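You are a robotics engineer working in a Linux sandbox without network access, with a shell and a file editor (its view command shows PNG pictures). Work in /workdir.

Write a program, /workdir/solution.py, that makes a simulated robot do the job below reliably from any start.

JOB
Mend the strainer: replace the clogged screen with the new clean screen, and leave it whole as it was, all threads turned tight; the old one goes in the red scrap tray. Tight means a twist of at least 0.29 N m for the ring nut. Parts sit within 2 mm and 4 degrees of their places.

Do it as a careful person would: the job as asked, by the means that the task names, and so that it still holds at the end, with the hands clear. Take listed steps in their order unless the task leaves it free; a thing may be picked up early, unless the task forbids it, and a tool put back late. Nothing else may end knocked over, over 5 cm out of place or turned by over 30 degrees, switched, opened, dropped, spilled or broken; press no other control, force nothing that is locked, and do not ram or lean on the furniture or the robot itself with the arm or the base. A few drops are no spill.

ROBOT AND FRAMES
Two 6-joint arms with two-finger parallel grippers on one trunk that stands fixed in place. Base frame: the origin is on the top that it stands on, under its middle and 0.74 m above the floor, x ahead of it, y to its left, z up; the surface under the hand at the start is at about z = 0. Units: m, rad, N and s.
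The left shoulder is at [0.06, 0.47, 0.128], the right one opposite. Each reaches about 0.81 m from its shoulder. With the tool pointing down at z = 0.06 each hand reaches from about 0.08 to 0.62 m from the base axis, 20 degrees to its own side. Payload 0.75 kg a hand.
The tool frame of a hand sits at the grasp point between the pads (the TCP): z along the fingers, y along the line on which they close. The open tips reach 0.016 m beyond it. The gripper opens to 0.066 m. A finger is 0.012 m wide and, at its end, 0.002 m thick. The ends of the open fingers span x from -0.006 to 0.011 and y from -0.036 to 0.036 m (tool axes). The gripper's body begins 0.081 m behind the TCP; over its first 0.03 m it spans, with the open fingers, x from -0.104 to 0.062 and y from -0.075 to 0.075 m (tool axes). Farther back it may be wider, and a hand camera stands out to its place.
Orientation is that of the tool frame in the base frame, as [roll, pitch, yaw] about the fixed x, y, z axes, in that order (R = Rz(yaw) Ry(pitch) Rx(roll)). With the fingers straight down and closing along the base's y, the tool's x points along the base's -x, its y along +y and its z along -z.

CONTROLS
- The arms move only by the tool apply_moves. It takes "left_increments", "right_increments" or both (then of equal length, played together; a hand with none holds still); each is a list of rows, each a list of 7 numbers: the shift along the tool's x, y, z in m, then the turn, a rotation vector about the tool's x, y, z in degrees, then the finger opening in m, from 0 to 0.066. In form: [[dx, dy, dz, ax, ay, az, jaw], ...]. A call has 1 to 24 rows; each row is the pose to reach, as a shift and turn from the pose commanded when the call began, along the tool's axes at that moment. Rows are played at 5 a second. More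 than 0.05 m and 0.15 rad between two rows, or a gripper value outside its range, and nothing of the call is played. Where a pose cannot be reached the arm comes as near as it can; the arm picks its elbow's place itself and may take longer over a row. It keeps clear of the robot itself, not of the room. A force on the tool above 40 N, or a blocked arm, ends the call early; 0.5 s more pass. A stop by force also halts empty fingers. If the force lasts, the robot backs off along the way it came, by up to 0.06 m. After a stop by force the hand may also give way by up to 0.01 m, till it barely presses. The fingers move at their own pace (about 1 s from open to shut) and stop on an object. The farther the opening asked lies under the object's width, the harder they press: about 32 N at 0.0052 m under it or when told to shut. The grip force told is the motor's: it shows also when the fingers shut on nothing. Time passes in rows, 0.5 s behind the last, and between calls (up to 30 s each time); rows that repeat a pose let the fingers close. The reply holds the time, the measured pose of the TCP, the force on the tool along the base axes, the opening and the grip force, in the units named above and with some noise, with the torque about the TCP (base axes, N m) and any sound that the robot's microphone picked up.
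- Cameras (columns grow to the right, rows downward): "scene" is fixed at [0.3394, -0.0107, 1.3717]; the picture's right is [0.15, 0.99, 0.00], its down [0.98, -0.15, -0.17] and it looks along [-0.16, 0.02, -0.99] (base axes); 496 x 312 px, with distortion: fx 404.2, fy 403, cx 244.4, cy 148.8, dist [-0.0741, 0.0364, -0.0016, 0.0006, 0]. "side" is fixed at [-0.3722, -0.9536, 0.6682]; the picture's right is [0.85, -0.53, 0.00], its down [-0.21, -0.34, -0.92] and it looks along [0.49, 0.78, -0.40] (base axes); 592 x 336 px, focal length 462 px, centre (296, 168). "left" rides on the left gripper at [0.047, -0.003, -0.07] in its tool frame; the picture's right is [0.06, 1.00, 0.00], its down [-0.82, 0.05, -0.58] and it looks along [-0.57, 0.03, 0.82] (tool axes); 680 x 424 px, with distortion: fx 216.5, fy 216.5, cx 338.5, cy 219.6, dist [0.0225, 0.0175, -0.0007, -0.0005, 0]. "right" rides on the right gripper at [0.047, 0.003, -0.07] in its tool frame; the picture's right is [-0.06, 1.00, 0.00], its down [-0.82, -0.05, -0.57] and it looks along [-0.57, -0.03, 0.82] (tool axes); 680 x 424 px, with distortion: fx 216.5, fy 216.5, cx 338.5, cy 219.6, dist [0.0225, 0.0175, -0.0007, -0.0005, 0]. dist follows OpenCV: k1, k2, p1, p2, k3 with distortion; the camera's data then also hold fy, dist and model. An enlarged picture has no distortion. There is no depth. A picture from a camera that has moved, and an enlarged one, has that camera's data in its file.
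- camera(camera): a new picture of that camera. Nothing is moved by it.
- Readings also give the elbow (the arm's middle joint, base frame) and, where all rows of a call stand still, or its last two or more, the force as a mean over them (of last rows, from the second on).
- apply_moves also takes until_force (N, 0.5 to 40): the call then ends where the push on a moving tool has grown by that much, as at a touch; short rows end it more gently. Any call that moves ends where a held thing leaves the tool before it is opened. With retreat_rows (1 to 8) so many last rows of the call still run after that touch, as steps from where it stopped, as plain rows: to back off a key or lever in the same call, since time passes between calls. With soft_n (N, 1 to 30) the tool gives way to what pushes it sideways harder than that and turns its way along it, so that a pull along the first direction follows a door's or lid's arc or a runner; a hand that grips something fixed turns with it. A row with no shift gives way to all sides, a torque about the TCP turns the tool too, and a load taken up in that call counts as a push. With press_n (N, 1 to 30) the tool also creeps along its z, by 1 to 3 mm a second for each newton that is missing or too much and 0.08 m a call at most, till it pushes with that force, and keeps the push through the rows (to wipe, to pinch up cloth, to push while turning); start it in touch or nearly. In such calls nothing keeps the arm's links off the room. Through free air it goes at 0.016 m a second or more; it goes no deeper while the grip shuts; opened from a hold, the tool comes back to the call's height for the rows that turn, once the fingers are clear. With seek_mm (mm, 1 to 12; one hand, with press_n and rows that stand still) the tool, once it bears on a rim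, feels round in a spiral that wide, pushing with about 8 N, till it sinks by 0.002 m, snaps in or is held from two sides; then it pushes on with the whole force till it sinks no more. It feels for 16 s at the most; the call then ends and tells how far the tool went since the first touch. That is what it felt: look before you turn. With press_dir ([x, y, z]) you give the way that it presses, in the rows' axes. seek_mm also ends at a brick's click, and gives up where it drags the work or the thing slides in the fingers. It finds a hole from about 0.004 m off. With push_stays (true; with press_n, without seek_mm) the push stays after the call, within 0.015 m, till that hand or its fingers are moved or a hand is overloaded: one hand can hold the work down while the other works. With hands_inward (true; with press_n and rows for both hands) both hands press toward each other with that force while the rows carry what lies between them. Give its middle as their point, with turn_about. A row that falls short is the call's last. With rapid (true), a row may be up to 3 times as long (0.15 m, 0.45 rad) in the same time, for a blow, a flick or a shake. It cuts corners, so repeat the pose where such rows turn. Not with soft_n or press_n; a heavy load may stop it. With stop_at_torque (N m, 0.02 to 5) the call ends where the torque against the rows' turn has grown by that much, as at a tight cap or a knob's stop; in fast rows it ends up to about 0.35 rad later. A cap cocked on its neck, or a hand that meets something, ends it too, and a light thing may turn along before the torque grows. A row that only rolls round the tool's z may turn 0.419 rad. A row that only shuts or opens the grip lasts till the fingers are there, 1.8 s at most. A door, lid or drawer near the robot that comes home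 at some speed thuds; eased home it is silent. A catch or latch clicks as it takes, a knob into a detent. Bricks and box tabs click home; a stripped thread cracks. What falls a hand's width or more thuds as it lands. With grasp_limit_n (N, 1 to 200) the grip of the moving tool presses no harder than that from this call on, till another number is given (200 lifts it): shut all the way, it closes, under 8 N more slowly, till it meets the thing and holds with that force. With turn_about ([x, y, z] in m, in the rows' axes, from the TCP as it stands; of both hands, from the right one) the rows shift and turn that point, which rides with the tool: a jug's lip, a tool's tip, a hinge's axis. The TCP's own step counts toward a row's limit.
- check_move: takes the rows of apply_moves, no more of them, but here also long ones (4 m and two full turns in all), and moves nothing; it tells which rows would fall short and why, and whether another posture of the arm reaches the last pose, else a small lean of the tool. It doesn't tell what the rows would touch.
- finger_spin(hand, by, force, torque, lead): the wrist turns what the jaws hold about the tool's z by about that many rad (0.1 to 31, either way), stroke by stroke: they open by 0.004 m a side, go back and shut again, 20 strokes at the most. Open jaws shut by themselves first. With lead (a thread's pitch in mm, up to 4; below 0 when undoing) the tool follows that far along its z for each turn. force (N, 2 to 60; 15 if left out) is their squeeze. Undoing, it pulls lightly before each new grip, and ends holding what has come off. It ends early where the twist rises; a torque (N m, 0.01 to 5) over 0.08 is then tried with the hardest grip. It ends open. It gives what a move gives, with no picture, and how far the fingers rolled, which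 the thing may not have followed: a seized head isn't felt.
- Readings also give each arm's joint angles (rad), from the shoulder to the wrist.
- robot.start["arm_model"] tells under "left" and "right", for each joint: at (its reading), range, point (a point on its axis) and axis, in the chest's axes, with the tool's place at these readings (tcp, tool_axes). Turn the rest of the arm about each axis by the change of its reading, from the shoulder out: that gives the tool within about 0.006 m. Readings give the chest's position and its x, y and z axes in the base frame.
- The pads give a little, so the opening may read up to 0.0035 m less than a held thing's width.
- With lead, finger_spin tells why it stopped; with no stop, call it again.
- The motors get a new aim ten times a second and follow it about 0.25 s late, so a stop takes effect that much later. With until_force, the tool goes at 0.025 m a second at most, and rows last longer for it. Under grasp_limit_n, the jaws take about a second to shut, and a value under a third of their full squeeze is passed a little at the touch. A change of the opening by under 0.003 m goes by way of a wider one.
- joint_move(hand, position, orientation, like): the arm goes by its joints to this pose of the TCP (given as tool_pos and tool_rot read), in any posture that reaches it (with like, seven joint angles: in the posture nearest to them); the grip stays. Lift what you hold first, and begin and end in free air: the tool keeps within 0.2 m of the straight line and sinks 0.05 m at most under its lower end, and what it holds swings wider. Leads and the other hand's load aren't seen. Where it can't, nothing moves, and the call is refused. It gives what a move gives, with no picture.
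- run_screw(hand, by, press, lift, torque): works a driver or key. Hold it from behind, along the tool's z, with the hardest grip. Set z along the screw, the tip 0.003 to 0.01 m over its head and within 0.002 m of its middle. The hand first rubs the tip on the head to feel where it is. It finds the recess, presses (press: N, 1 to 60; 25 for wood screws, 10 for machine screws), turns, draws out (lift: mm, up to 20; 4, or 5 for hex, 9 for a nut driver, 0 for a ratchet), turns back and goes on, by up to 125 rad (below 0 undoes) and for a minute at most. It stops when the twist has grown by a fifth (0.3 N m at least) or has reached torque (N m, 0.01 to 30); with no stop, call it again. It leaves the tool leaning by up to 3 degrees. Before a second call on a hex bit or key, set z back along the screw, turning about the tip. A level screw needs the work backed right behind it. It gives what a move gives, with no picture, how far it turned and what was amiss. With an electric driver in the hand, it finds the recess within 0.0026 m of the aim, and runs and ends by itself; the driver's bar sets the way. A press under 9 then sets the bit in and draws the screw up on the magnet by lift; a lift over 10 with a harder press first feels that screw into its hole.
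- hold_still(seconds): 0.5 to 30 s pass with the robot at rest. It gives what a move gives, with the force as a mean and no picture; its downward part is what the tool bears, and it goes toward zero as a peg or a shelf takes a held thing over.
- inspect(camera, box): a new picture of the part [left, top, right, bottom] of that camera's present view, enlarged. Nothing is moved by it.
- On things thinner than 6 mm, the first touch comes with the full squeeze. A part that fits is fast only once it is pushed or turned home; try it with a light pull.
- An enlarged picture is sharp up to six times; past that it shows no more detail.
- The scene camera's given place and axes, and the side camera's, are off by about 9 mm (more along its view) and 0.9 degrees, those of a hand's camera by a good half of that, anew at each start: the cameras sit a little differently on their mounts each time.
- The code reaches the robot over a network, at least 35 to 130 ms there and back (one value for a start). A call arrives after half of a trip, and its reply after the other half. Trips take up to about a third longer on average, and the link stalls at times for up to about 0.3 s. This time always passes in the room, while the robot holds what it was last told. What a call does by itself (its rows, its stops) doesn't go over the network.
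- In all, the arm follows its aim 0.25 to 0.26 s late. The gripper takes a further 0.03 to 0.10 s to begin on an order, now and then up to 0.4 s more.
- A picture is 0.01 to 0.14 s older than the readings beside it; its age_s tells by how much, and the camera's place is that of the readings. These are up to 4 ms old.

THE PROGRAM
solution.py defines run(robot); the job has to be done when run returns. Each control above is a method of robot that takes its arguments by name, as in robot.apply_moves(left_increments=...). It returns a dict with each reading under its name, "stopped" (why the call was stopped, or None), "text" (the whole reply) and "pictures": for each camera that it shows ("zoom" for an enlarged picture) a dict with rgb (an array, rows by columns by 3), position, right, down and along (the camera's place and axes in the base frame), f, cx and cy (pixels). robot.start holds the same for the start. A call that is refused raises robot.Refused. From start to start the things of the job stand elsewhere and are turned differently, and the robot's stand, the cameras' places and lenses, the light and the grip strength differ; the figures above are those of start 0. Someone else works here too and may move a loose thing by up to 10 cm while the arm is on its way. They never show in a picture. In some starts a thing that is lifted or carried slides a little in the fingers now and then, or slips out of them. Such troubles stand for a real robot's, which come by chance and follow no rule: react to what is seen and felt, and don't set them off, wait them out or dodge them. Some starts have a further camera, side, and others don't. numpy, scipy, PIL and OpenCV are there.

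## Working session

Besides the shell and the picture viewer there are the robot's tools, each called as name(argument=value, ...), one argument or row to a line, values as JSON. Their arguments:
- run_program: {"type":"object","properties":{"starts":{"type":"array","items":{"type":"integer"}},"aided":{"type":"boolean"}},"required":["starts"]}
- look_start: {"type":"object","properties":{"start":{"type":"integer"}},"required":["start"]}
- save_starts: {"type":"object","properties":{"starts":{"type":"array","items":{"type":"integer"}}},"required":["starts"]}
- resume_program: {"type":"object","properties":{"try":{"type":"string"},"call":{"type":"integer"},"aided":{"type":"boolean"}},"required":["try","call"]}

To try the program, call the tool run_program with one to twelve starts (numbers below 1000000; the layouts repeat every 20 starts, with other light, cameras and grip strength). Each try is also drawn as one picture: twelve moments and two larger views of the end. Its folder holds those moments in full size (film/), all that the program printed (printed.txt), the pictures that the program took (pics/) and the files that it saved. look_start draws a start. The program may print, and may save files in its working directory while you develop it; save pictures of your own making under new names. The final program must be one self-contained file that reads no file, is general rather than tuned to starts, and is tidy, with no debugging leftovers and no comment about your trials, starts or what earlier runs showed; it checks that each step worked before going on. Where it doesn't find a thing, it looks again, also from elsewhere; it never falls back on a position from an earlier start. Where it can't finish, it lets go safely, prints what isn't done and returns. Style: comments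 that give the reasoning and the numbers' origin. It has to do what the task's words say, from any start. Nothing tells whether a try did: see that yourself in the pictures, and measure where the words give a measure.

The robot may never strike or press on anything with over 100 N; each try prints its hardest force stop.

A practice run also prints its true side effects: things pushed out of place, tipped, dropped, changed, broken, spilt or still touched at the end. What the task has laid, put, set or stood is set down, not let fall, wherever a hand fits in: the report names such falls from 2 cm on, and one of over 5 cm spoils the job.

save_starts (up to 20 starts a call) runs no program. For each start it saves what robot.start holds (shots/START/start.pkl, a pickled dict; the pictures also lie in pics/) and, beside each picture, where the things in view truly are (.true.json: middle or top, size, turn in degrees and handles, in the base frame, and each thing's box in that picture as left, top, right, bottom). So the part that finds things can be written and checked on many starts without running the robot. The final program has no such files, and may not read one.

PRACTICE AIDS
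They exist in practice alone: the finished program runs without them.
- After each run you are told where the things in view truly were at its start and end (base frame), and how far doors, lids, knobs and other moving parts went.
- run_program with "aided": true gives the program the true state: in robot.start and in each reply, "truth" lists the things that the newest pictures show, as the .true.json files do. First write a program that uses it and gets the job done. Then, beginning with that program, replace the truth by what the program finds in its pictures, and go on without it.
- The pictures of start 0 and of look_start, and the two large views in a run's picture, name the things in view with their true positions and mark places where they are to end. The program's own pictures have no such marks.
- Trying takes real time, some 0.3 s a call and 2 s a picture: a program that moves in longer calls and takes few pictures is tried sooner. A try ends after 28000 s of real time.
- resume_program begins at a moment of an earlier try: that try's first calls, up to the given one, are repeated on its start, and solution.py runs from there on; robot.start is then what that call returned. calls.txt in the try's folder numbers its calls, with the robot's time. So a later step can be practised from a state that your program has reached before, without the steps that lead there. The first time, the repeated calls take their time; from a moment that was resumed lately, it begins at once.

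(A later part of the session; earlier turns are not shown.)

View /workdir/v/all_scene.png

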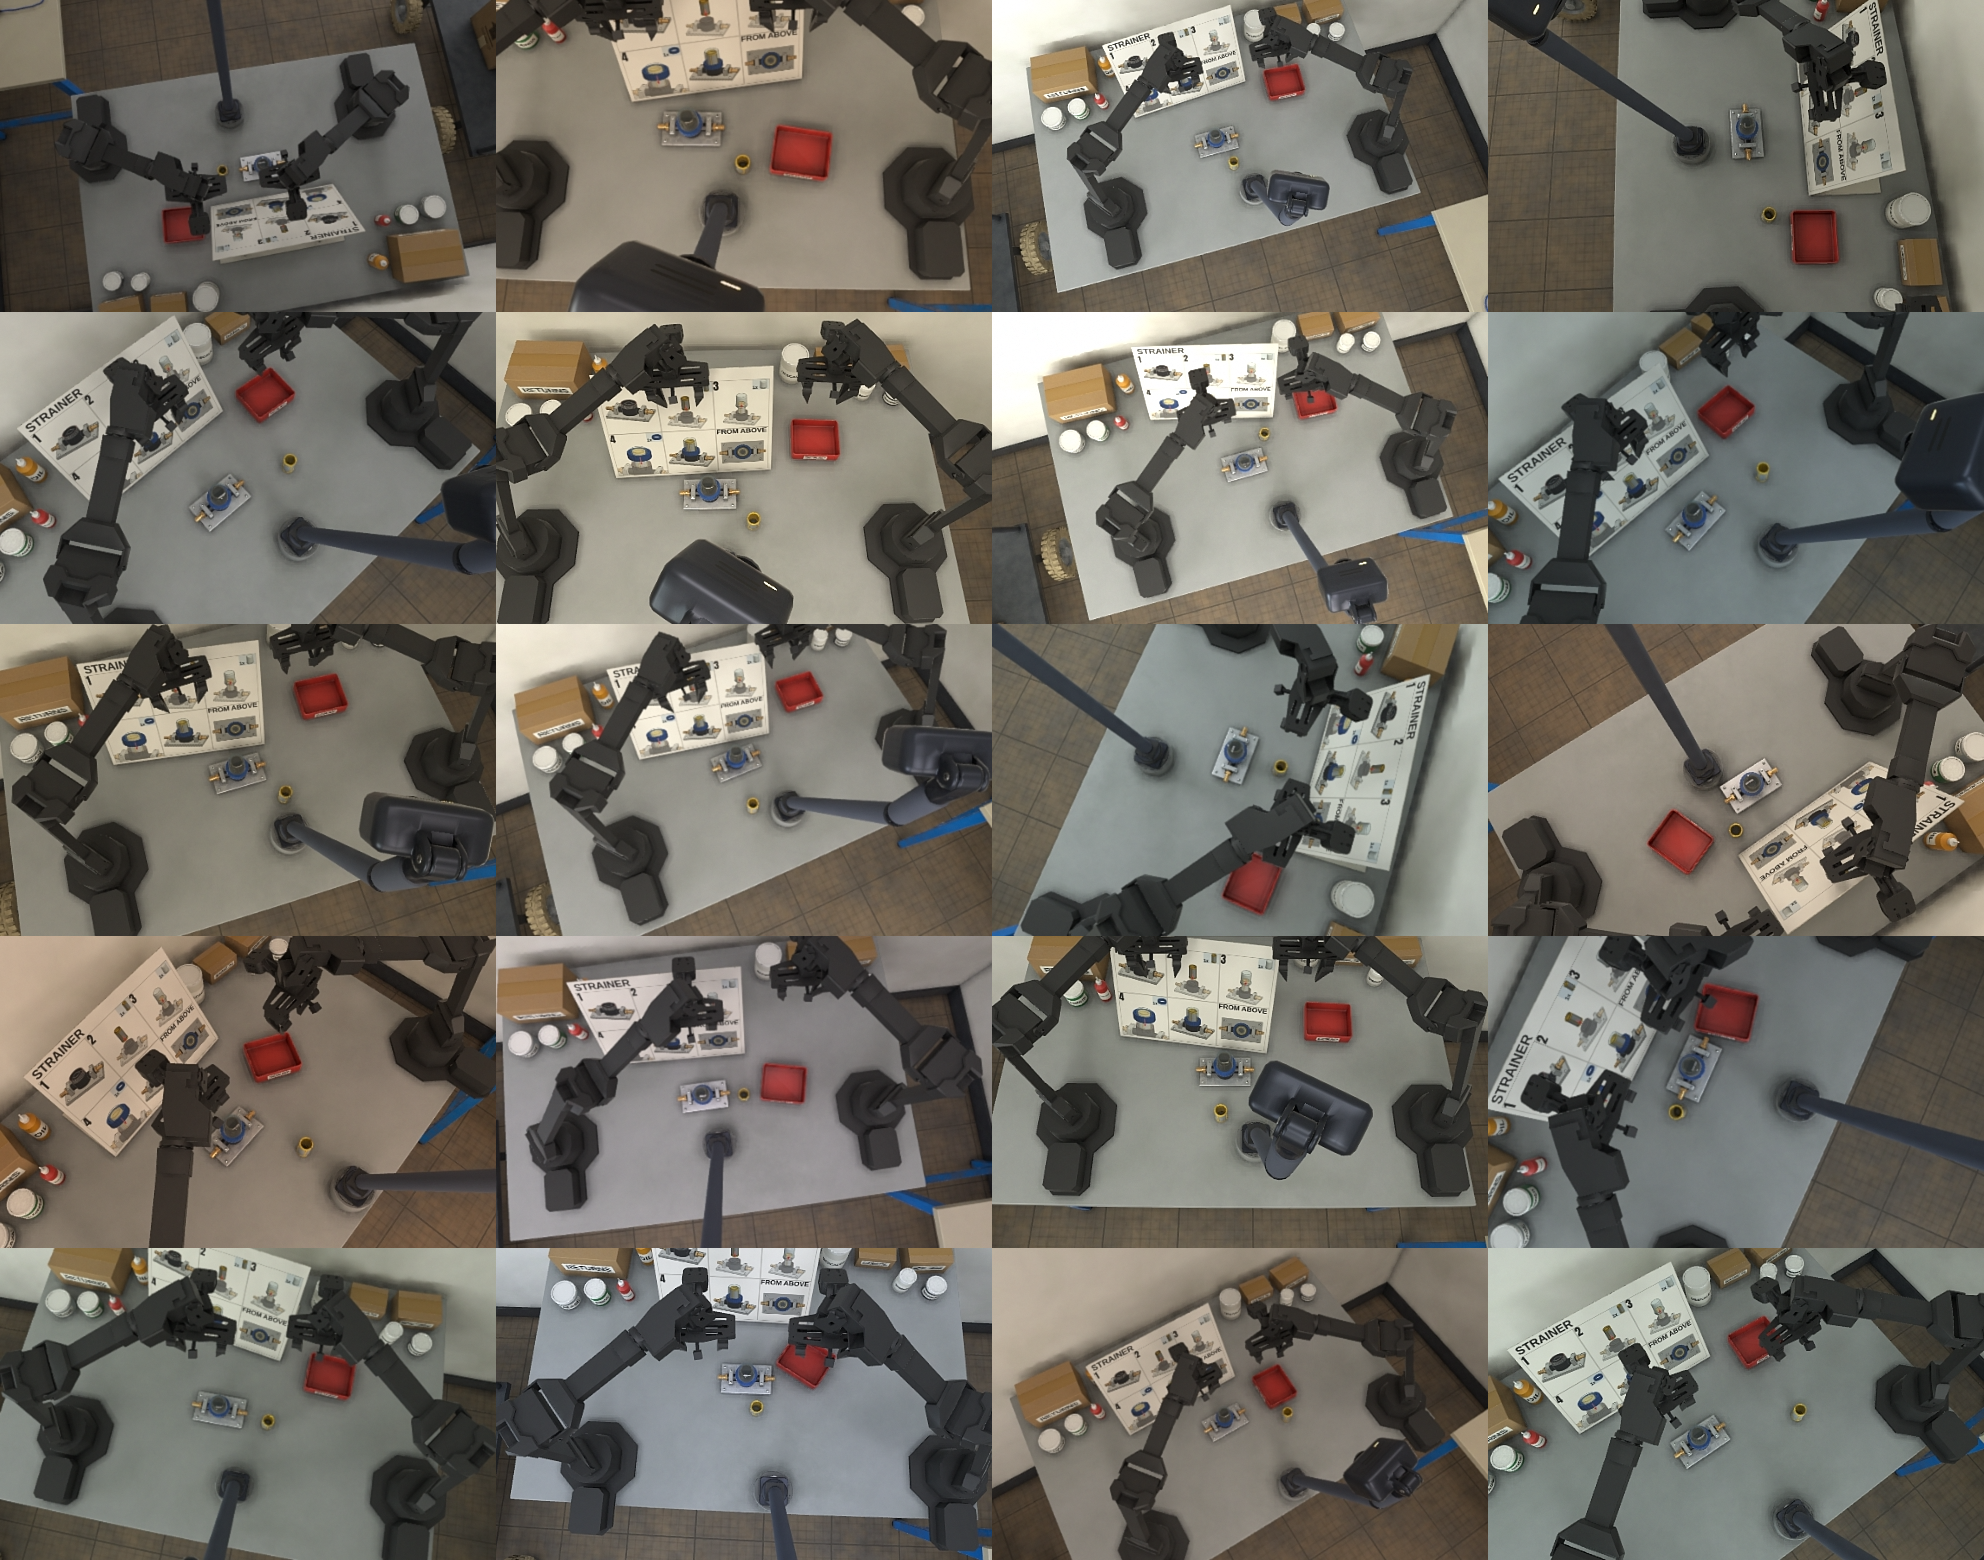

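View /workdir/v/all_left.png

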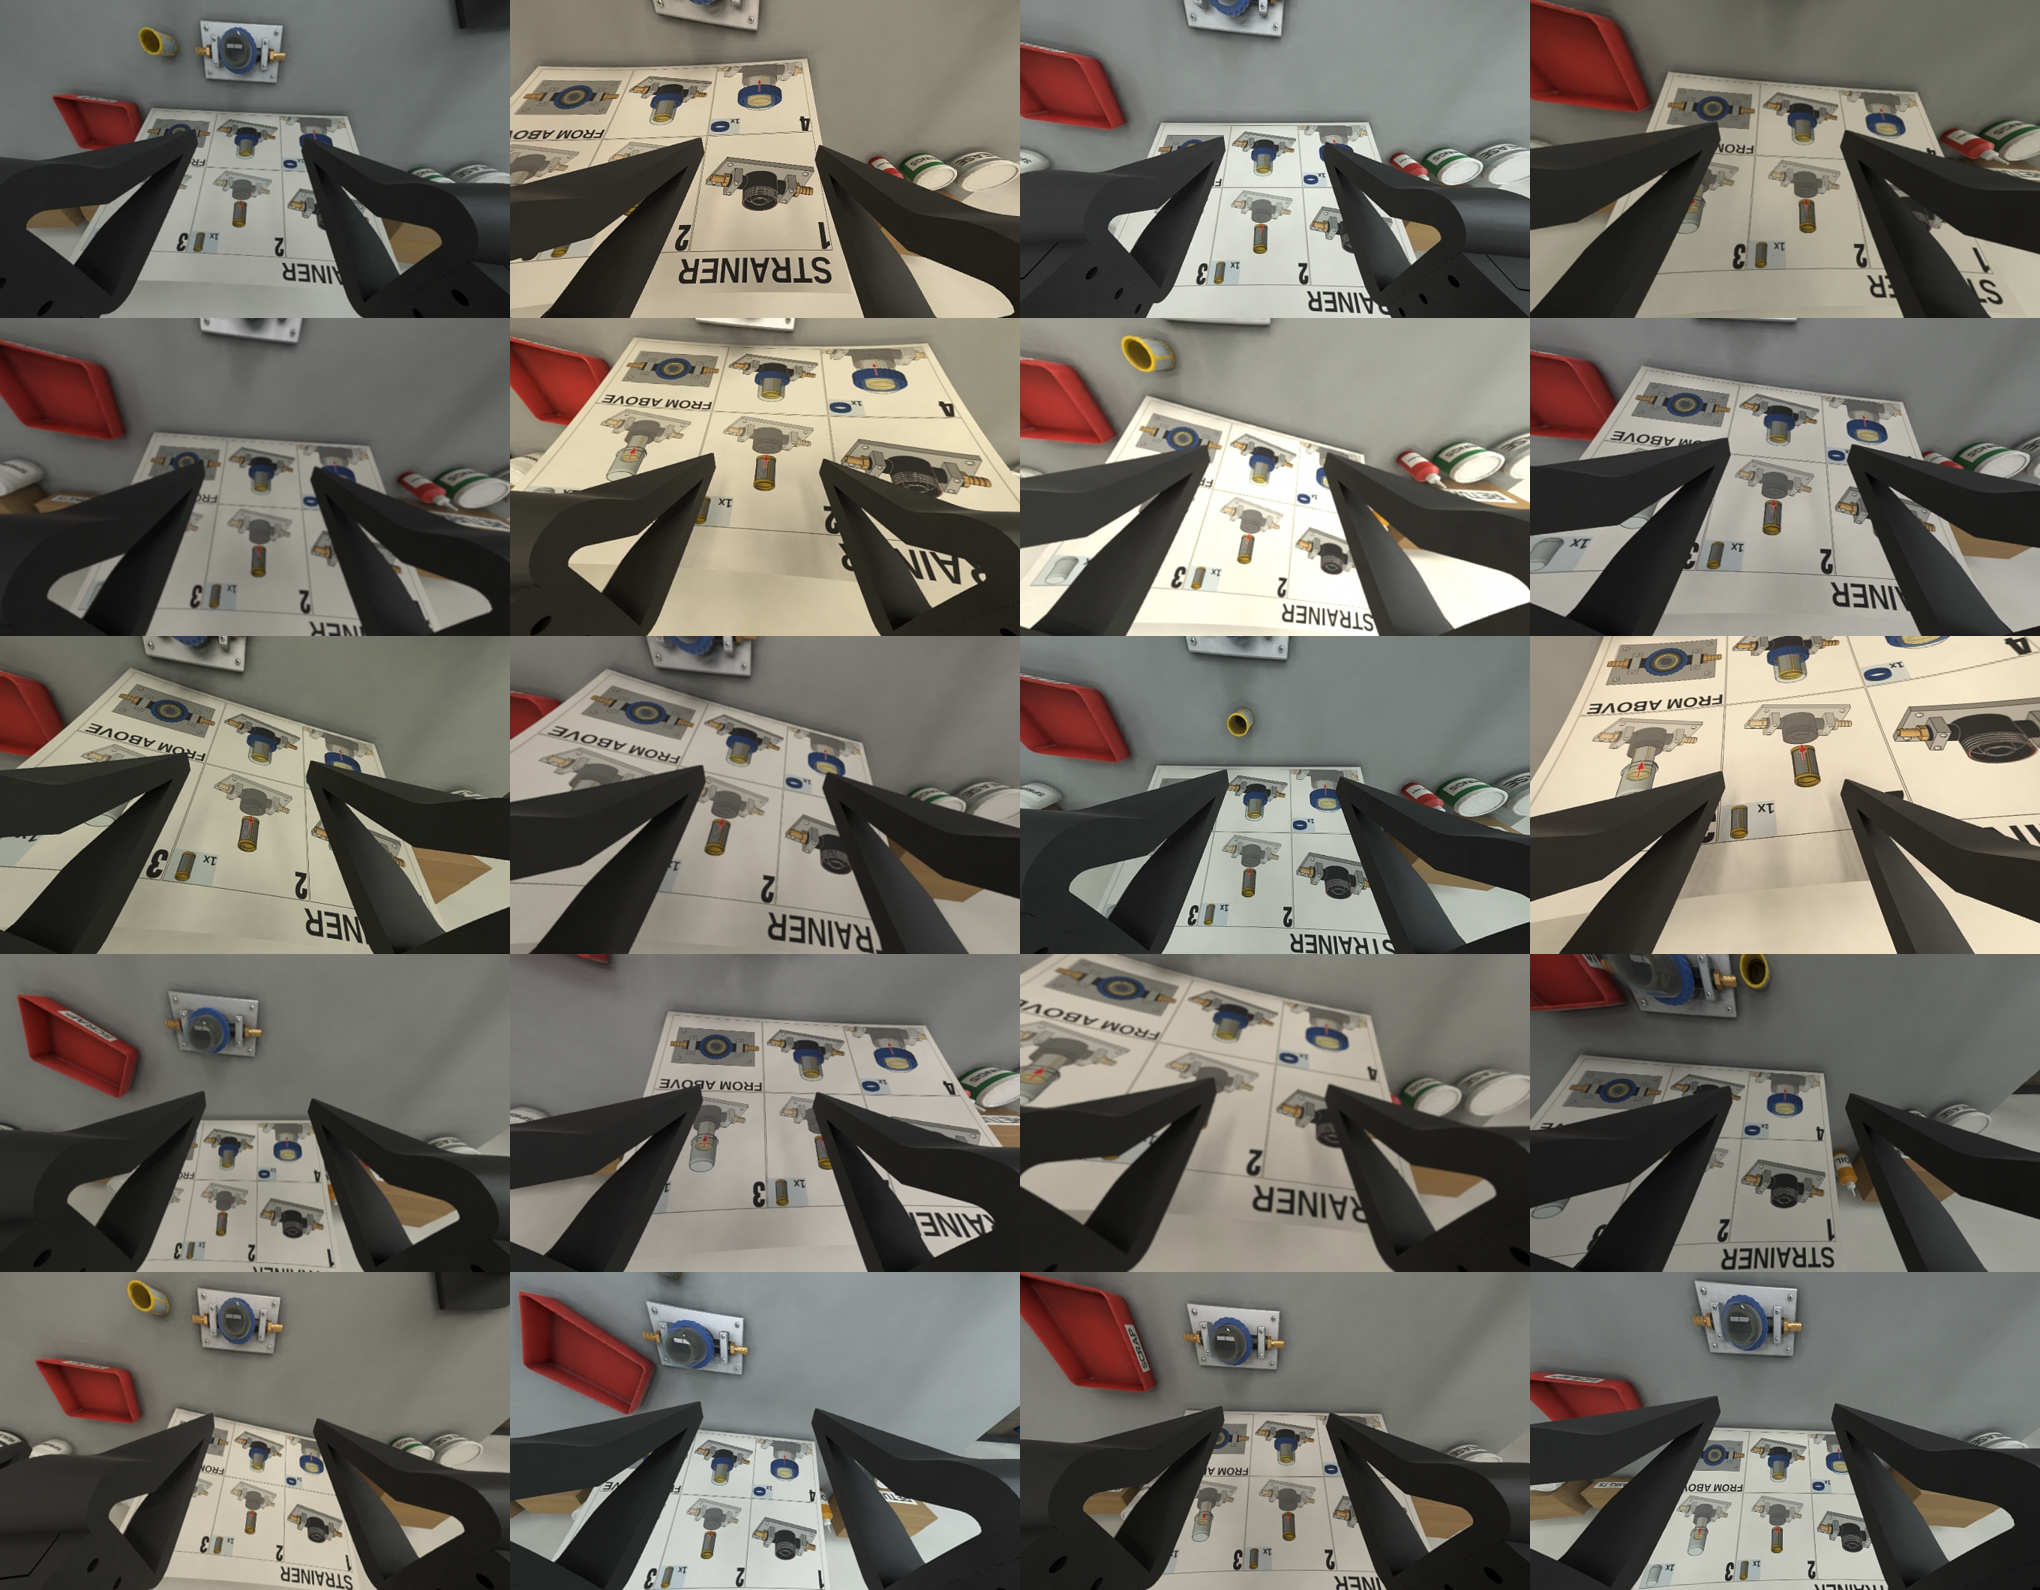

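```bash
cd /workdir; cat > solution.py <<'E'
import numpy as np, time, pickle
from scipy.spatial.transform import Rotation as Rot
def run(robot):
    s=robot.start
    print(s.keys())
    print([a for a in dir(robot) if not a.startswith('_')])
    t=time.time()
    r=robot.inspect(camera='left',box=[250,10,390,120]); print(r['text'], r.keys(), time.time()-t)
    print({k:(v if k!='rgb' else v.shape) for k,v in r['pictures']['zoom'].items()})
    r=robot.inspect(camera='side',box=[260,110,410,240])
    r=robot.inspect(camera='side',box=[245,175,315,245]);print({k:(v if k!='rgb' else v.shape) for k,v in r['pictures']['zoom'].items()})
    r=robot.inspect(camera='left',box=[150,140,500,380])
    t=time.time()
    r=robot.apply_moves(left_increments=[[0.02*i,0,0,0,0,0,0.066] for i in range(1,4)]+[[0.0675,-0.03,0.03*i,0,0,0,0.066] for i in range(0,5)])
    print(r['text'], r['pictures'].keys(), time.time()-t)
    r=robot.hold_still(seconds=1); print(r['text'])
    r=robot.camera(camera='left'); print(r['text']); print(r.get('truth'))
    r=robot.inspect(camera='left',box=[220,0,460,200])
    r=robot.inspect(camera='side',box=[240,140,330,245])
E
```

```text
(no output)
```

run_program(
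  starts=[0],
  aided=true,
)

```text
start 0: the program ran to its end; ended at 5 s after 9 calls; force stops 0; side effects: none; picture: runs/002_start0/film.png
truly, at the start (base frame, m): clean screen middle [0.196, -0.054, 0.028], turned -141.0 degrees; strainer bowl middle [0.2, 0.08, 0.071], turned -90.0 degrees; ring nut middle [0.2, 0.08, 0.046], turned -90.0 degrees; clogged screen middle [0.2, 0.08, 0.066], turned -90.0 degrees; red scrap tray top [0.35, -0.21, 0.004], turned -93.0 degrees; leaflet middle [0.398, 0.099, 0.133], turned -89.0 degrees; scrap tray middle [0.35, -0.21, 0.018], turned -93.0 degrees; descaler tub middle [0.585, -0.165, 0.048], turned -99.0 degrees; spring tub middle [0.51, -0.37, 0.03], turned -106.0 degrees; sealant bottle middle [0.445, 0.44, 0.051], turned -77.0 degrees
truly, at the end (base frame, m): clean screen middle [0.196, -0.054, 0.028], turned -141.0 degrees; strainer bowl middle [0.2, 0.08, 0.071], turned -90.0 degrees; ring nut middle [0.2, 0.08, 0.046], turned -90.0 degrees; clogged screen middle [0.2, 0.08, 0.066], turned -90.0 degrees; red scrap tray top [0.35, -0.21, 0.004], turned -93.0 degrees; leaflet middle [0.398, 0.099, 0.133], turned -89.0 degrees; scrap tray middle [0.35, -0.21, 0.018], turned -93.0 degrees; descaler tub middle [0.585, -0.165, 0.048], turned -99.0 degrees; spring tub middle [0.51, -0.37, 0.03], turned -106.0 degrees
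ight_tool_rot: [-3.133, -0.005, -3.14]
right_wrist_force: [0.5, -0.8, -1.4]
right_wrist_torque: [0.17, -0.06, 0.01]
right_gripper_width: 0.0659
right_grip_force: 0.1
right_joint angles: [1.045, 0.241, 0.0, 1.014, 0.002, 1.899, 1.044]
right_elbow: [0.1262, -0.3583, 0.4062]
left joints allow a turn about the tool's z of: [4.189, -1.745]
chest position: [0.0001, -0.0, 0.1281]
chest axes: [[1.0, 0.0, 0.0], [0.0, 1.0, 0.0], [0.0, 0.0, 1.0]] dict_keys([]) 1.524287223815918
time: 4.5
left_tool_pos: [0.1991, 0.0833, 0.1665]
left_tool_rot: [3.135, -0.003, 3.138]
left_wrist_force: [2.1, -4.9, 4.4]
left_mean force: [2.62, -5.4, 5.32]
left_wrist_torque: [0.37, 0.19, -0.02]
left_gripper_width: 0.066
left_grip_force: 0.0
left_joint angles: [1.225, 0.194, 0.0, 1.527, 0.002, 1.429, 1.22]
left_elbow: [0.0984, 0.3622, 0.4123]
right_tool_pos: [0.2664, -0.1134, 0.2991]
right_tool_rot: [-3.133, -0.005, -3.14]
right_wrist_force: [0.5, -0.6, -0.7]
right_mean force: [0.27, -0.36, -0.63]
right_wrist_torque: [0.17, -0.03, 0.02]
right_gripper_width: 0.0659
right_grip_force: 0.0
right_joint angles: [1.045, 0.241, 0.0, 1.014, 0.0, 1.899, 1.044]
right_elbow: [0.1262, -0.3583, 0.4062]
chest position: [0.0001, -0.0, 0.1281]
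chest axes: [[1.0, 0.0, 0.0], [0.0, 1.0, 0.0], [0.0, 0.0, 1.0]]
taken
[{'name': 'clean screen', 'centre': [0.196, -0.054, 0.028], 'size': [0.032, 0.032, 0.056], 'yaw': -141.0, 'tilt': 0, 'foot_top_z': [0.0, 0.056]}, {'name': 'strainer bowl', 'centre': [0.2, 0.08, 0.071], 'size': [0.049, 0.049, 0.058], 'yaw': -90.0, 'tilt': 0, 'foot_top_z': [0.042, 0.1]}, {'name': 'ring nut', 'centre': [0.2, 0.08, 0.046], 'size': [0.059, 0.059, 0.018], 'yaw': -90.0, 'tilt': 0, 'foot_top_z': [0.037, 0.055]}, {'name': 'clogged screen', 'centre': [0.2, 0.08, 0.066], 'size': [0.032, 0.032, 0.056], 'yaw': -90.0, 'tilt': 0, 'foot_top_z': [0.038, 0.094]}, {'name': 'red scrap tray', 'top': [0.35, -0.21, 0.004], 'size': [0.12, 0.1], 'yaw': -93.0}, {'name': 'leaflet', 'centre': [0.398, 0.099, 0.133], 'size': [0.42, 0.193, 0.265], 'yaw': -89.0, 'tilt': 0, 'foot_top_z': [0.0, 0.265]}, {'name': 'scrap tray', 'centre': [0.35, -0.21, 0.018], 'size': [0.13, 0.11, 0.035], 'yaw': -93.0, 'tilt': 0, 'foot_top_z': [0.0, 0.035]}, {'name': 'descaler tub', 'centre': [0.585, -0.165, 0.048], 'size': [0.076, 0.076, 0.096], 'yaw': -99.0, 'tilt': 0, 'foot_top_z': [0.0, 0.096]}, {'name': 'spring tub', 'centre': [0.51, -0.37, 0.03], 'size': [0.048, 0.048, 0.06], 'yaw': -106.0, 'tilt': 0, 'foot_top_z': [0.0, 0.06]}]
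```

```bash
cd /workdir; ls -R runs/002_start0; cat runs/002_start0/calls.txt; head -c 3500 runs/002_start0/printed.txt; ls runs
```

```text
runs/002_start0:
calls.txt
film
film.png
pics
printed.txt
solution.py

runs/002_start0/film:
00_0s.png
01_0s.png
02_0s.png
03_0s.png
04_0s.png
05_0s.png
06_5s.png
07_5s.png
08_5s.png
09_5s.png
10_5s.png
11_5s.png

runs/002_start0/pics:
000_left.json
000_left.png
000_right.json
000_right.png
000_scene.json
000_scene.png
000_side.json
000_side.png
001_zoom.json
001_zoom.png
002_zoom.json
002_zoom.png
003_zoom.json
003_zoom.png
004_zoom.json
004_zoom.png
007_left.json
007_left.png
008_zoom.json
008_zoom.png
009_zoom.json
009_zoom.png
1 0.1 s inspect
2 0.3 s inspect
3 0.4 s inspect
4 0.6 s inspect
5 2.8 s apply_moves
6 4.5 s hold_still
7 4.6 s camera
8 4.8 s inspect
9 4.9 s inspect
dict_keys(['stopped', 'text', 'time', 'left_tool_pos', 'left_tool_rot', 'left_wrist_force', 'left_wrist_torque', 'left_gripper_width', 'left_grip_force', 'left_joint angles', 'left_elbow', 'right_tool_pos', 'right_tool_rot', 'right_wrist_force', 'right_wrist_torque', 'right_gripper_width', 'right_grip_force', 'right_joint angles', 'right_elbow', 'chest position', 'chest axes', 'truth', 'pictures', 'arm_model'])
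['Refused', 'start']
4.07 times; it has an f, cx and cy of its own dict_keys(['stopped', 'text', '4.07 times; it has an f, cx and cy of its own', 'truth', 'pictures']) 1.8781328201293945
{'position': array([0.2198, 0.1088, 0.3549]), 'right': array([-0.0584,  0.9983,  0.0096]), 'down': array([0.8205, 0.0425, 0.57  ]), 'along': array([ 0.5686,  0.0413, -0.8217]), 'f': 881.2, 'cx': 413.8, 'cy': 823.7, 'age_s': 0.106, 'rgb': (423, 680, 3)}
{'position': array([-0.3722, -0.9536,  0.6682]), 'right': array([ 0.8472, -0.5312,  0.    ]), 'down': array([-0.2115, -0.3373, -0.9173]), 'along': array([ 0.4873,  0.7772, -0.3981]), 'f': 2215.6, 'cx': 372.8, 'cy': -33.6, 'age_s': 0.1, 'rgb': (336, 592, 3)}
time: 2.8
left_tool_pos: [0.1992, 0.0831, 0.1677]
left_tool_rot: [3.135, -0.003, 3.138]
left_wrist_force: [2.6, -4.7, 4.8]
left_wrist_torque: [0.31, 0.17, -0.01]
left_gripper_width: 0.066
left_grip_force: 0.1
left_joint angles: [1.223, 0.192, 0.0, 1.524, 0.002, 1.433, 1.22]
left_elbow: [0.0984, 0.3622, 0.4123]
right_tool_pos: [0.2665, -0.1133, 0.2991]
right_tool_rot: [-3.133, -0.005, -3.14]
right_wrist_force: [0.5, -0.8, -1.4]
right_wrist_torque: [0.17, -0.06, 0.01]
right_gripper_width: 0.0659
right_grip_force: 0.1
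right_joint angles: [1.045, 0.241, 0.0, 1.014, 0.002, 1.899, 1.044]
right_elbow: [0.1262, -0.3583, 0.4062]
left joints allow a turn about the tool's z of: [4.189, -1.745]
chest position: [0.0001, -0.0, 0.1281]
chest axes: [[1.0, 0.0, 0.0], [0.0, 1.0, 0.0], [0.0, 0.0, 1.0]] dict_keys([]) 1.524287223815918
time: 4.5
left_tool_pos: [0.1991, 0.0833, 0.1665]
left_tool_rot: [3.135, -0.003, 3.138]
left_wrist_force: [2.1, -4.9, 4.4]
left_mean force: [2.62, -5.4, 5.32]
left_wrist_torque: [0.37, 0.19, -0.02]
left_gripper_width: 0.066
left_grip_force: 0.0
left_joint angles: [1.225, 0.194, 0.0, 1.527, 0.002, 1.429, 1.22]
left_elbow: [0.0984, 0.3622, 0.4123]
right_tool_pos: [0.2664, -0.1134, 0.2991]
right_tool_rot: [-3.133, -0.005, -3.14]
right_wrist_force: [0.5, -0.6, -0.7]
right_mean force: [0.27, -0.36, -0.63]
right_wrist_torque: [0.17, -0.03, 0.02]
right_gripper_width: 0.0659
right_grip_force: 0.0
right_joint angles: [1.045, 0.241, 0.0, 1.014, 0.0, 1.899, 1.044]
right_elbow: [0.1262, -0.3583, 0.4062]
chest position: [0.0001, -0.0, 0.1281]
chest axes: [[1.0, 0.0, 0.0], [0.0, 1.0, 0.0], [0.0, 0.0, 1.0]]
taken
[{'name': 'clean screen', 'centre': [0.196, -0.054, 0.028], 'size': [0.032, 0.032, 0.056], 'yaw': -141.0, 'tilt': 0, 'foot_top_z': [0.0, 0.056]}, {'name': 'strainer bowl', 'centre': [0.2, 0.08, 0.071], 'size': [0.049, 0.049, 0.058], 'yaw': -90.0, 'tilt': 0, 'foot_top_z': [0.042, 0.1]}, {'name': 'ring nut', 'centre': [0.2, 0.08, 0.046], 'size': [0.059, 0.059, 0.018], 'yaw': -90.0, 'tilt': 0, 'foot_top_z': [0.037, 0.055]}, {'name': 'clogged screen', 'centre': [0.2, 0.08, 0.066], 'size': [0.032, 0.032, 0.056], 'yaw': -90.0, 'tilt': 0, 'foot_top_z': [0.038, 0.094]}, {'name': 'red scrap tray', 'top': [0.35, -0.21, 0.004], 'size': [0.12, 0.1], 'yaw': -93.0}, {'name': 'leaflet', 'centre':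 [0.398, 0.099, 0.133], 'size': [0.42, 0.193, 0.265], 'yaw':002_start0
```

```bash
cd /workdir; cat > mont.py <<'E'
import sys
from PIL import Image
def mont(files,out,cols=2,scale=1.0):
    ims=[Image.open(f).convert('RGB') for f in files]
    ims=[i.resize((int(i.width*scale),int(i.height*scale)),Image.LANCZOS) for i in ims]
    w=max(i.width for i in ims);h=max(i.height for i in ims)
    rows=(len(ims)+cols-1)//cols
    M=Image.new('RGB',(w*cols,h*rows))
    for k,i in enumerate(ims): M.paste(i,((k%cols)*w,(k//cols)*h))
    M.save(out)
if __name__=='__main__':
    mont(sys.argv[4:],sys.argv[1],int(sys.argv[2]),float(sys.argv[3]))
E
P=runs/002_start0/pics; python3 mont.py v/m.png 2 1 $P/001_zoom.png $P/003_zoom.png $P/004_zoom.png $P/007_left.png $P/008_zoom.png $P/009_zoom.png
```

```text
(no output)
```

View /workdir/v/m.png

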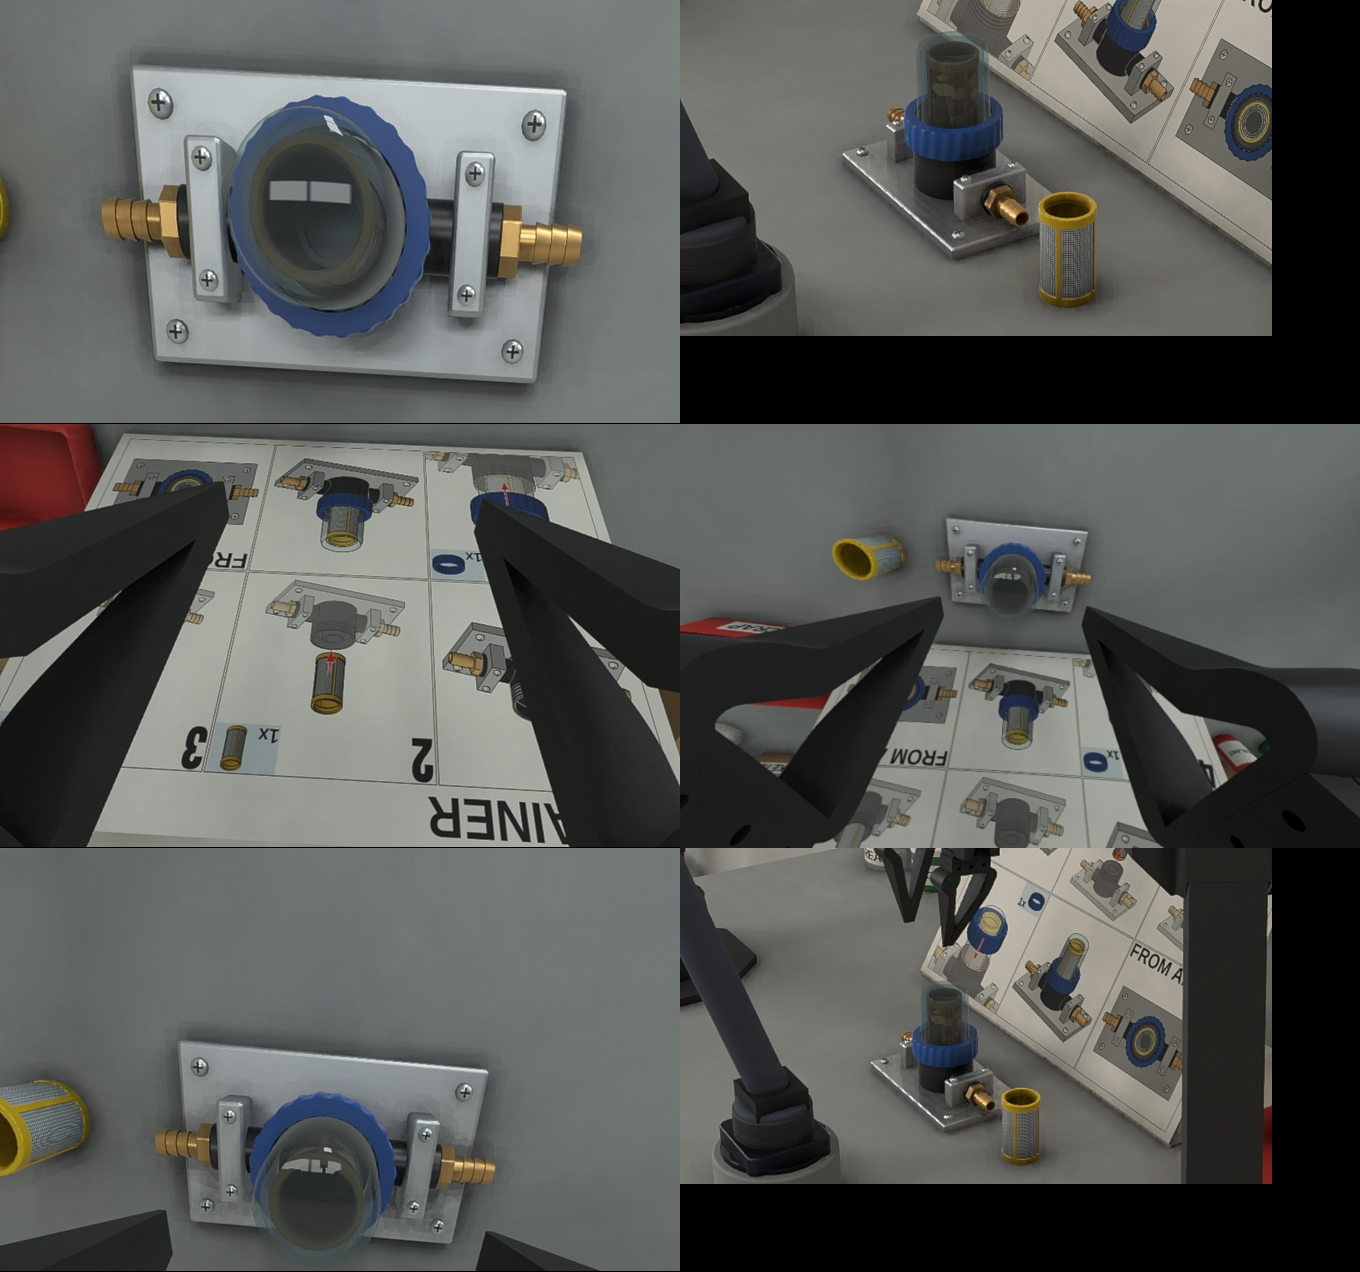

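```bash
cd /workdir; cat > lib0.py <<'E'
import numpy as np, time, pickle, cv2
from scipy.spatial.transform import Rotation as Rot
np.set_printoptions(precision=4,suppress=True,linewidth=200)
DOWN=np.diag([-1.,1,-1])
def rz(a): return Rot.from_euler('z',a,degrees=True).as_matrix()
def rv(v): return Rot.from_rotvec(np.radians(v)).as_matrix()
def project(pic,P):
    d=np.atleast_2d(P)-pic['position']
    c=np.c_[d@pic['right'],d@pic['down'],d@pic['along']]
    x,y=c[:,0]/c[:,2],c[:,1]/c[:,2]
    if 'dist' in pic:
        k1,k2,p1,p2,k3=pic['dist']; r2=x*x+y*y; k=1+k1*r2+k2*r2*r2+k3*r2**3
        x,y=x*k+2*p1*x*y+p2*(r2+2*x*x),y*k+p1*(r2+2*y*y)+2*p2*x*y
    return np.c_[pic['f']*x+pic['cx'],pic.get('fy',pic['f'])*y+pic['cy']]
class Bot:
    def __init__(s,robot):
        s.robot=robot; s.r=dict(robot.start); s.jaw={'left':0.066,'right':0.066}; s.log=[]
        s.truth={t['name']:t for t in robot.start.get('truth',[])}
        s.mount={}
        for h in('left','right'):
            pic=robot.start.get('pictures',{}).get(h)
            if pic is None: pic=robot.camera(camera=h)['pictures'][h]
            p,R=s.pose(h); s.mount[h]=(R.T@(pic['position']-p),R.T@np.c_[pic['right'],pic['down'],pic['along']],{k:v for k,v in pic.items() if k!='rgb'})
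    def call(s,name,**k):
        r=getattr(s.robot,name)(**k)
        if 'left_tool_pos' in r: s.r=r
        for t in r.get('truth',[]) or []: s.truth[t['name']]=t
        return r
    def pose(s,h): return np.array(s.r[h+'_tool_pos']),Rot.from_euler('xyz',s.r[h+'_tool_rot']).as_matrix()
    def cam(s,h):
        p,R=s.pose(h); t,M,pic=s.mount[h]; pic=dict(pic); A=R@M
        pic.update(position=p+R@t,right=A[:,0],down=A[:,1],along=A[:,2]); return pic
    def rows(s,h,p,R,jaw=None,step=0.03,astep=7,hold=0):
        p0,R0=s.pose(h); d=R0.T@(np.array(p)-p0); w=np.degrees(Rot.from_matrix(R0.T@R).as_rotvec())
        n=int(max(1,np.ceil(np.linalg.norm(d)/step),np.ceil(np.linalg.norm(w)/astep)))
        if jaw is not None: s.jaw[h]=jaw
        rows=[[*(d*k/n),*(w*k/n),s.jaw[h]] for k in range(1,n+1)]
        return [[float(x) for x in r] for r in rows+[rows[-1]]*hold]
    def go(s,h,p,R,jaw=None,step=0.03,astep=7,hold=2,**k):
        while True:
            rows=s.rows(h,p,R,jaw,step,astep,hold)
            r=s.call('apply_moves',**{h+'_increments':rows[:24]},**k)
            if r['stopped']: print('STOP',r['stopped']); return r
            if len(rows)<=24: return r
    def err(s,h,p,R):
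        p0,R0=s.pose(h); return (p0-p)*1000,np.degrees(Rot.from_matrix(R0@R.T).as_rotvec())
    def zoom(s,h,P,rad,tag=None):
        pic=s.cam(h) if h in('left','right') else s.robot.start['pictures'][h]
        H,W=(424,680) if h in('left','right') else pic['rgb'].shape[:2]
        c=project(pic,P)[0]; r=rad*pic['f']/((np.array(P)-pic['position'])@pic['along'])
        box=[max(0,c[0]-r),max(0,c[1]-r),min(W,c[0]+r),min(H,c[1]+r)]
        return s.box(h,box,tag)
    def box(s,h,box,tag=None):
        z=s.call('inspect',camera=h,box=[int(b) for b in box])['pictures']['zoom']
        s.log.append(dict(tag=tag,cam=h,pic=z,r={k:v for k,v in s.r.items() if k not in('pictures','text','truth')},truth=dict(s.truth)))
        return z
    def save(s): pickle.dump(s.log,open('log.pkl','wb'))
    def show(s,h,label=''):
        r=s.r; print(label,'t',r['time'],'p',r[h+'_tool_pos'],'rot',r[h+'_tool_rot'],'F',r[h+'_wrist_force'],'T',r[h+'_wrist_torque'],'w',r[h+'_gripper_width'],r[h+'_grip_force'],'q',r[h+'_joint angles'],r['stopped'])
E
cat > e1.py <<'E'
def run(robot):
    b=Bot(robot); h='left'
    S=np.array(b.truth['ring nut']['centre'])*[1,1,0]
    views=[((0,0,0.2),0,(0,0)),((0,0,0.2),30,(0,0)),((0,0,0.2),60,(0,0)),((0,0,0.2),90,(0,0)),((0,0,0.2),0,(0,0)),((0,0,0.2),-30,(0,0)),((0,0,0.2),-60,(0,0)),((0,0,0.2),-90,(0,0)),
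      ((0,0,0.2),0,(0,0)),((0,0,0.15),0,(0,0)),((0.04,0,0.15),0,(0,0)),((-0.02,0.0,0.15),0,(0,0)),((0.0,0.07,0.15),0,(0,0)),((0.0,-0.07,0.15),0,(0,0)),((0.02,0.04,0.15),0,(-25,0)),((0.02,-0.04,0.15),0,(25,0)),((0.03,0,0.15),0,(0,25)),((0,0,0.15),0,(0,0))]
    for d,yaw,(tx,ty) in views:
        p=S+d; R=rv([tx,ty,0])@rz(yaw)@DOWN
        b.go(h,p,R); e1=b.err(h,p,R); b.go(h,p,R); b.call('hold_still',seconds=0.5); print(d,yaw,e1,b.err(h,p,R))
        b.zoom(h,S+[0,0,0.02],0.085,'plate')
    for w in (0.066,0.05,0.03,0.0,0.03,0.066):
        b.jaw[h]=w; b.call('apply_moves',left_increments=[[0,0,0,0,0,0,w]]*6); b.show(h)
        b.box(h,[230,130,440,250],'tips')
    b.save()
E
cat lib0.py e1.py > solution.py
```

```text
(no output)
```

run_program(
  starts=[16],
  aided=true,
)

```text
start 16: the program ran to its end; ended at 90 s after 84 calls; force stops 0; side effects: none; picture: runs/003_start16/film.png
truly, at the start (base frame, m): clean screen middle [0.185, -0.058, 0.028], turned 97.0 degrees; strainer bowl middle [0.2, 0.08, 0.071], turned -90.0 degrees; ring nut middle [0.2, 0.08, 0.046], turned -90.0 degrees; clogged screen middle [0.2, 0.08, 0.066], turned -90.0 degrees; red scrap tray top [0.35, -0.21, 0.004], turned -93.0 degrees; scrap tray middle [0.35, -0.21, 0.018], turned -93.0 degrees; leaflet middle [0.504, 0.128, 0.133], turned -100.0 degrees; descaler tub middle [0.585, -0.165, 0.048], turned -99.0 degrees; spring tub middle [0.51, -0.37, 0.03], turned -106.0 degrees; gaskets carton middle [0.605, -0.29, 0.025], turned -93.0 degrees; washer tub middle [0.495, -0.46, 0.022], turned -109.0 degrees; sealant bottle middle [0.445, 0.44, 0.051], turned -77.0 degrees
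truly, at the end (base frame, m): clean screen middle [0.185, -0.058, 0.028], turned 97.0 degrees; strainer bowl middle [0.2, 0.08, 0.071], turned -90.0 degrees; ring nut middle [0.2, 0.08, 0.046], turned -90.0 degrees; clogged screen middle [0.2, 0.08, 0.066], turned -90.0 degrees; red scrap tray top [0.35, -0.21, 0.004], turned -93.0 degrees; scrap tray middle [0.35, -0.21, 0.018], turned -93.0 degrees; leaflet middle [0.504, 0.128, 0.133], turned -100.0 degrees; descaler tub middle [0.585, -0.165, 0.048], turned -99.0 degrees; spring tub middle [0.51, -0.37, 0.03], turned -106.0 degrees; gaskets carton middle [0.605, -0.29, 0.025], turned -93.0 degrees; washer tub middle [0.495, -0.46, 0.022], turned -109.0 degrees; sealant bottle middle [0.445, 0.44, 0.051], turned -77.0 degrees
.1031]))
(0, 0, 0.2) 0 (array([-0.4, -0.1,  0.3]), array([-0.0333,  0.1148, -0.6069])) (array([-0.3, -0.2,  0.6]), array([-0.0913, -0.0002,  0.2058]))
(0, 0, 0.15) 0 (array([-0.1, -0.6, 10.4]), array([-1.4082, -0.4609,  0.2002])) (array([ 0. , -0.6,  4.6]), array([-0.7212, -0.1732,  0.2048]))
(0.04, 0, 0.15) 0 (array([-3. ,  2.5, -4.6]), array([0.4923, 0.2866, 0.0221])) (array([-0.6,  0.4, -1.6]), array([ 0.3205,  0.1145, -0.0237]))
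(-0.02, 0.0, 0.15) 0 (array([ 4.4, -3.6, -9.3]), array([ 1.1228,  0.2283, -0.0935])) (array([-0.3,  0.3,  0.2]), array([-0.034 ,  0.    , -0.0913]))
(0.0, 0.07, 0.15) 0 (array([-1. , -0.3,  2.7]), array([-0.3775, -0.1155,  0.2628])) (array([-0.3,  0.8,  1.5]), array([-0.3778, -0.1143, -0.0916]))
(0.0, -0.07, 0.15) 0 (array([1.8, 3.5, 6.8]), array([-0.6072, -0.1708, -0.2068])) (array([ 0.6, -0.9,  0.1]), array([0.2055, 0.1152, 0.3202]))
(0.02, 0.04, 0.15) 0 (array([-0.3, -3.4, -7.8]), array([ 1.0165,  0.1711, -0.0928])) (array([0.1, 0.2, 0.1]), array([-0.4161, -0.1143, -0.0917]))
(0.02, -0.04, 0.15) 0 (array([-0.6,  2.8,  7.3]), array([-0.6722, -0.1738,  0.3194])) (array([ 0.1,  0. , -0.1]), array([ 0.015 ,  0.1146, -0.0913]))
(0.03, 0, 0.15) 0 (array([ -0.3,  -2.2, -11.5]), array([ 1.4288,  0.4999, -0.4112])) (array([ 0.3,  0.3, -0.5]), array([-0.1866,  0.21  ,  0.1786]))
(0, 0, 0.15) 0 (array([0.4, 0.4, 1.3]), array([-0.206 , -0.229 , -0.0917])) (array([-0.2,  0.5,  1.4]), array([-0.0916, -0.401 , -0.0916]))
 t 79.0 p [0.1997, 0.0806, 0.1515] rot [-3.14, 0.007, 3.14] F [5.6, -11.8, 2.5] T [0.11, 0.12, -0.01] w 0.066 0.3 q [1.229, 0.202, 0.0, 1.566, -0.005, 1.368, 1.227] None
 t 81.0 p [0.1992, 0.0807, 0.1518] rot [-3.138, 0.004, -3.142] F [1.4, -4.8, -2.6] T [-0.07, -0.17, -0.02] w 0.0501 0.1 q [1.229, 0.201, 0.0, 1.566, -0.002, 1.368, 1.229] None
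 t 83.2 p [0.1996, 0.0808, 0.1522] rot [-3.138, 0.005, -3.142] F [2.2, -5.8, -1.0] T [-0.02, 0.1, 0.02] w 0.0299 0.0 q [1.229, 0.201, 0.0, 1.566, -0.003, 1.37, 1.229] None
 t 85.4 p [0.1997, 0.0807, 0.1521] rot [-3.138, 0.007, 3.141] F [2.5, -6.0, -1.3] T [0.02, 0.12, -0.02] w 0.0002 25.6 q [1.229, 0.201, 0.0, 1.566, -0.005, 1.37, 1.229] None
 t 87.6 p [0.1992, 0.0806, 0.1523] rot [-3.137, 0.006, -3.141] F [1.9, -7.9, -0.4] T [0.16, -0.01, 0.03] w 0.03 0.1 q [1.229, 0.199, 0.0, 1.567, -0.002, 1.368, 1.229] None
 t 89.8 p [0.1995, 0.0814, 0.1529] rot [-3.14, 0.007, 3.142] F [-0.1, -0.8, -4.5] T [-0.34, -0.04, -0.03] w 0.0661 0.0 q [1.229, 0.199, 0.0, 1.566, -0.005, 1.374, 1.229] None
```

```bash
cd /workdir; head -8 runs/003_start16/printed.txt; ls runs/003_start16; python3 mont.py v/m.png 4 0.7 runs/003_start16/pics/*zoom.png
```

```text
(0, 0, 0.2) 0 (array([ 0.3, -2.3, -7.6]), array([1.2368, 0.402 , 0.0869])) (array([-0.5, -0.4,  0.1]), array([-0.034 , -0.    ,  0.0913]))
(0, 0, 0.2) 30 (array([-0.3,  1.1,  0.7]), array([-0.242 , -0.3371, -0.2874])) (array([-0.6,  1.1,  1.2]), array([-0.377 , -0.2171, -0.1149]))
(0, 0, 0.2) 60 (array([-0.1,  1.1,  4.8]), array([-0.3091, -0.1915, -0.0342])) (array([ 0.5, -0.4,  4.6]), array([-0.7213, -0.2183,  0.0251]))
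(0, 0, 0.2) 90 (array([ 0. , -0.3,  1.6]), array([-0.4011,  0.0913, -0.012 ])) (array([0. , 0.1, 1. ]), array([-0.2865,  0.0913, -0.0119]))
(0, 0, 0.2) 0 (array([ 0.5,  0.9, -2.3]), array([0.6063, 0.1742, 0.4341])) (array([-0.2,  0.3, -2.2]), array([0.6069, 0.0005, 0.0913]))
(0, 0, 0.2) -30 (array([-0.2, -1.8, -2.6]), array([-0.1208,  0.2023, -0.114 ])) (array([ 0.2, -0.4, -2.4]), array([ 0.3634, -0.0119, -0.172 ]))
(0, 0, 0.2) -60 (array([-0.1, -0.2, -2.3]), array([0.231 , 0.1728, 0.092 ])) (array([ 0.2,  0.2, -1.7]), array([0.2937, 0.0644, 0.0917]))
(0, 0, 0.2) -90 (array([ 0.4,  0.4, -1.3]), array([ 0.2864, -0.0342, -0.103 ])) (array([ 0.2,  0.1, -0.6]), array([ 0.2291, -0.0915, -0.1031]))
calls.txt
film
film.png
log.pkl
pics
printed.txt
solution.py
```

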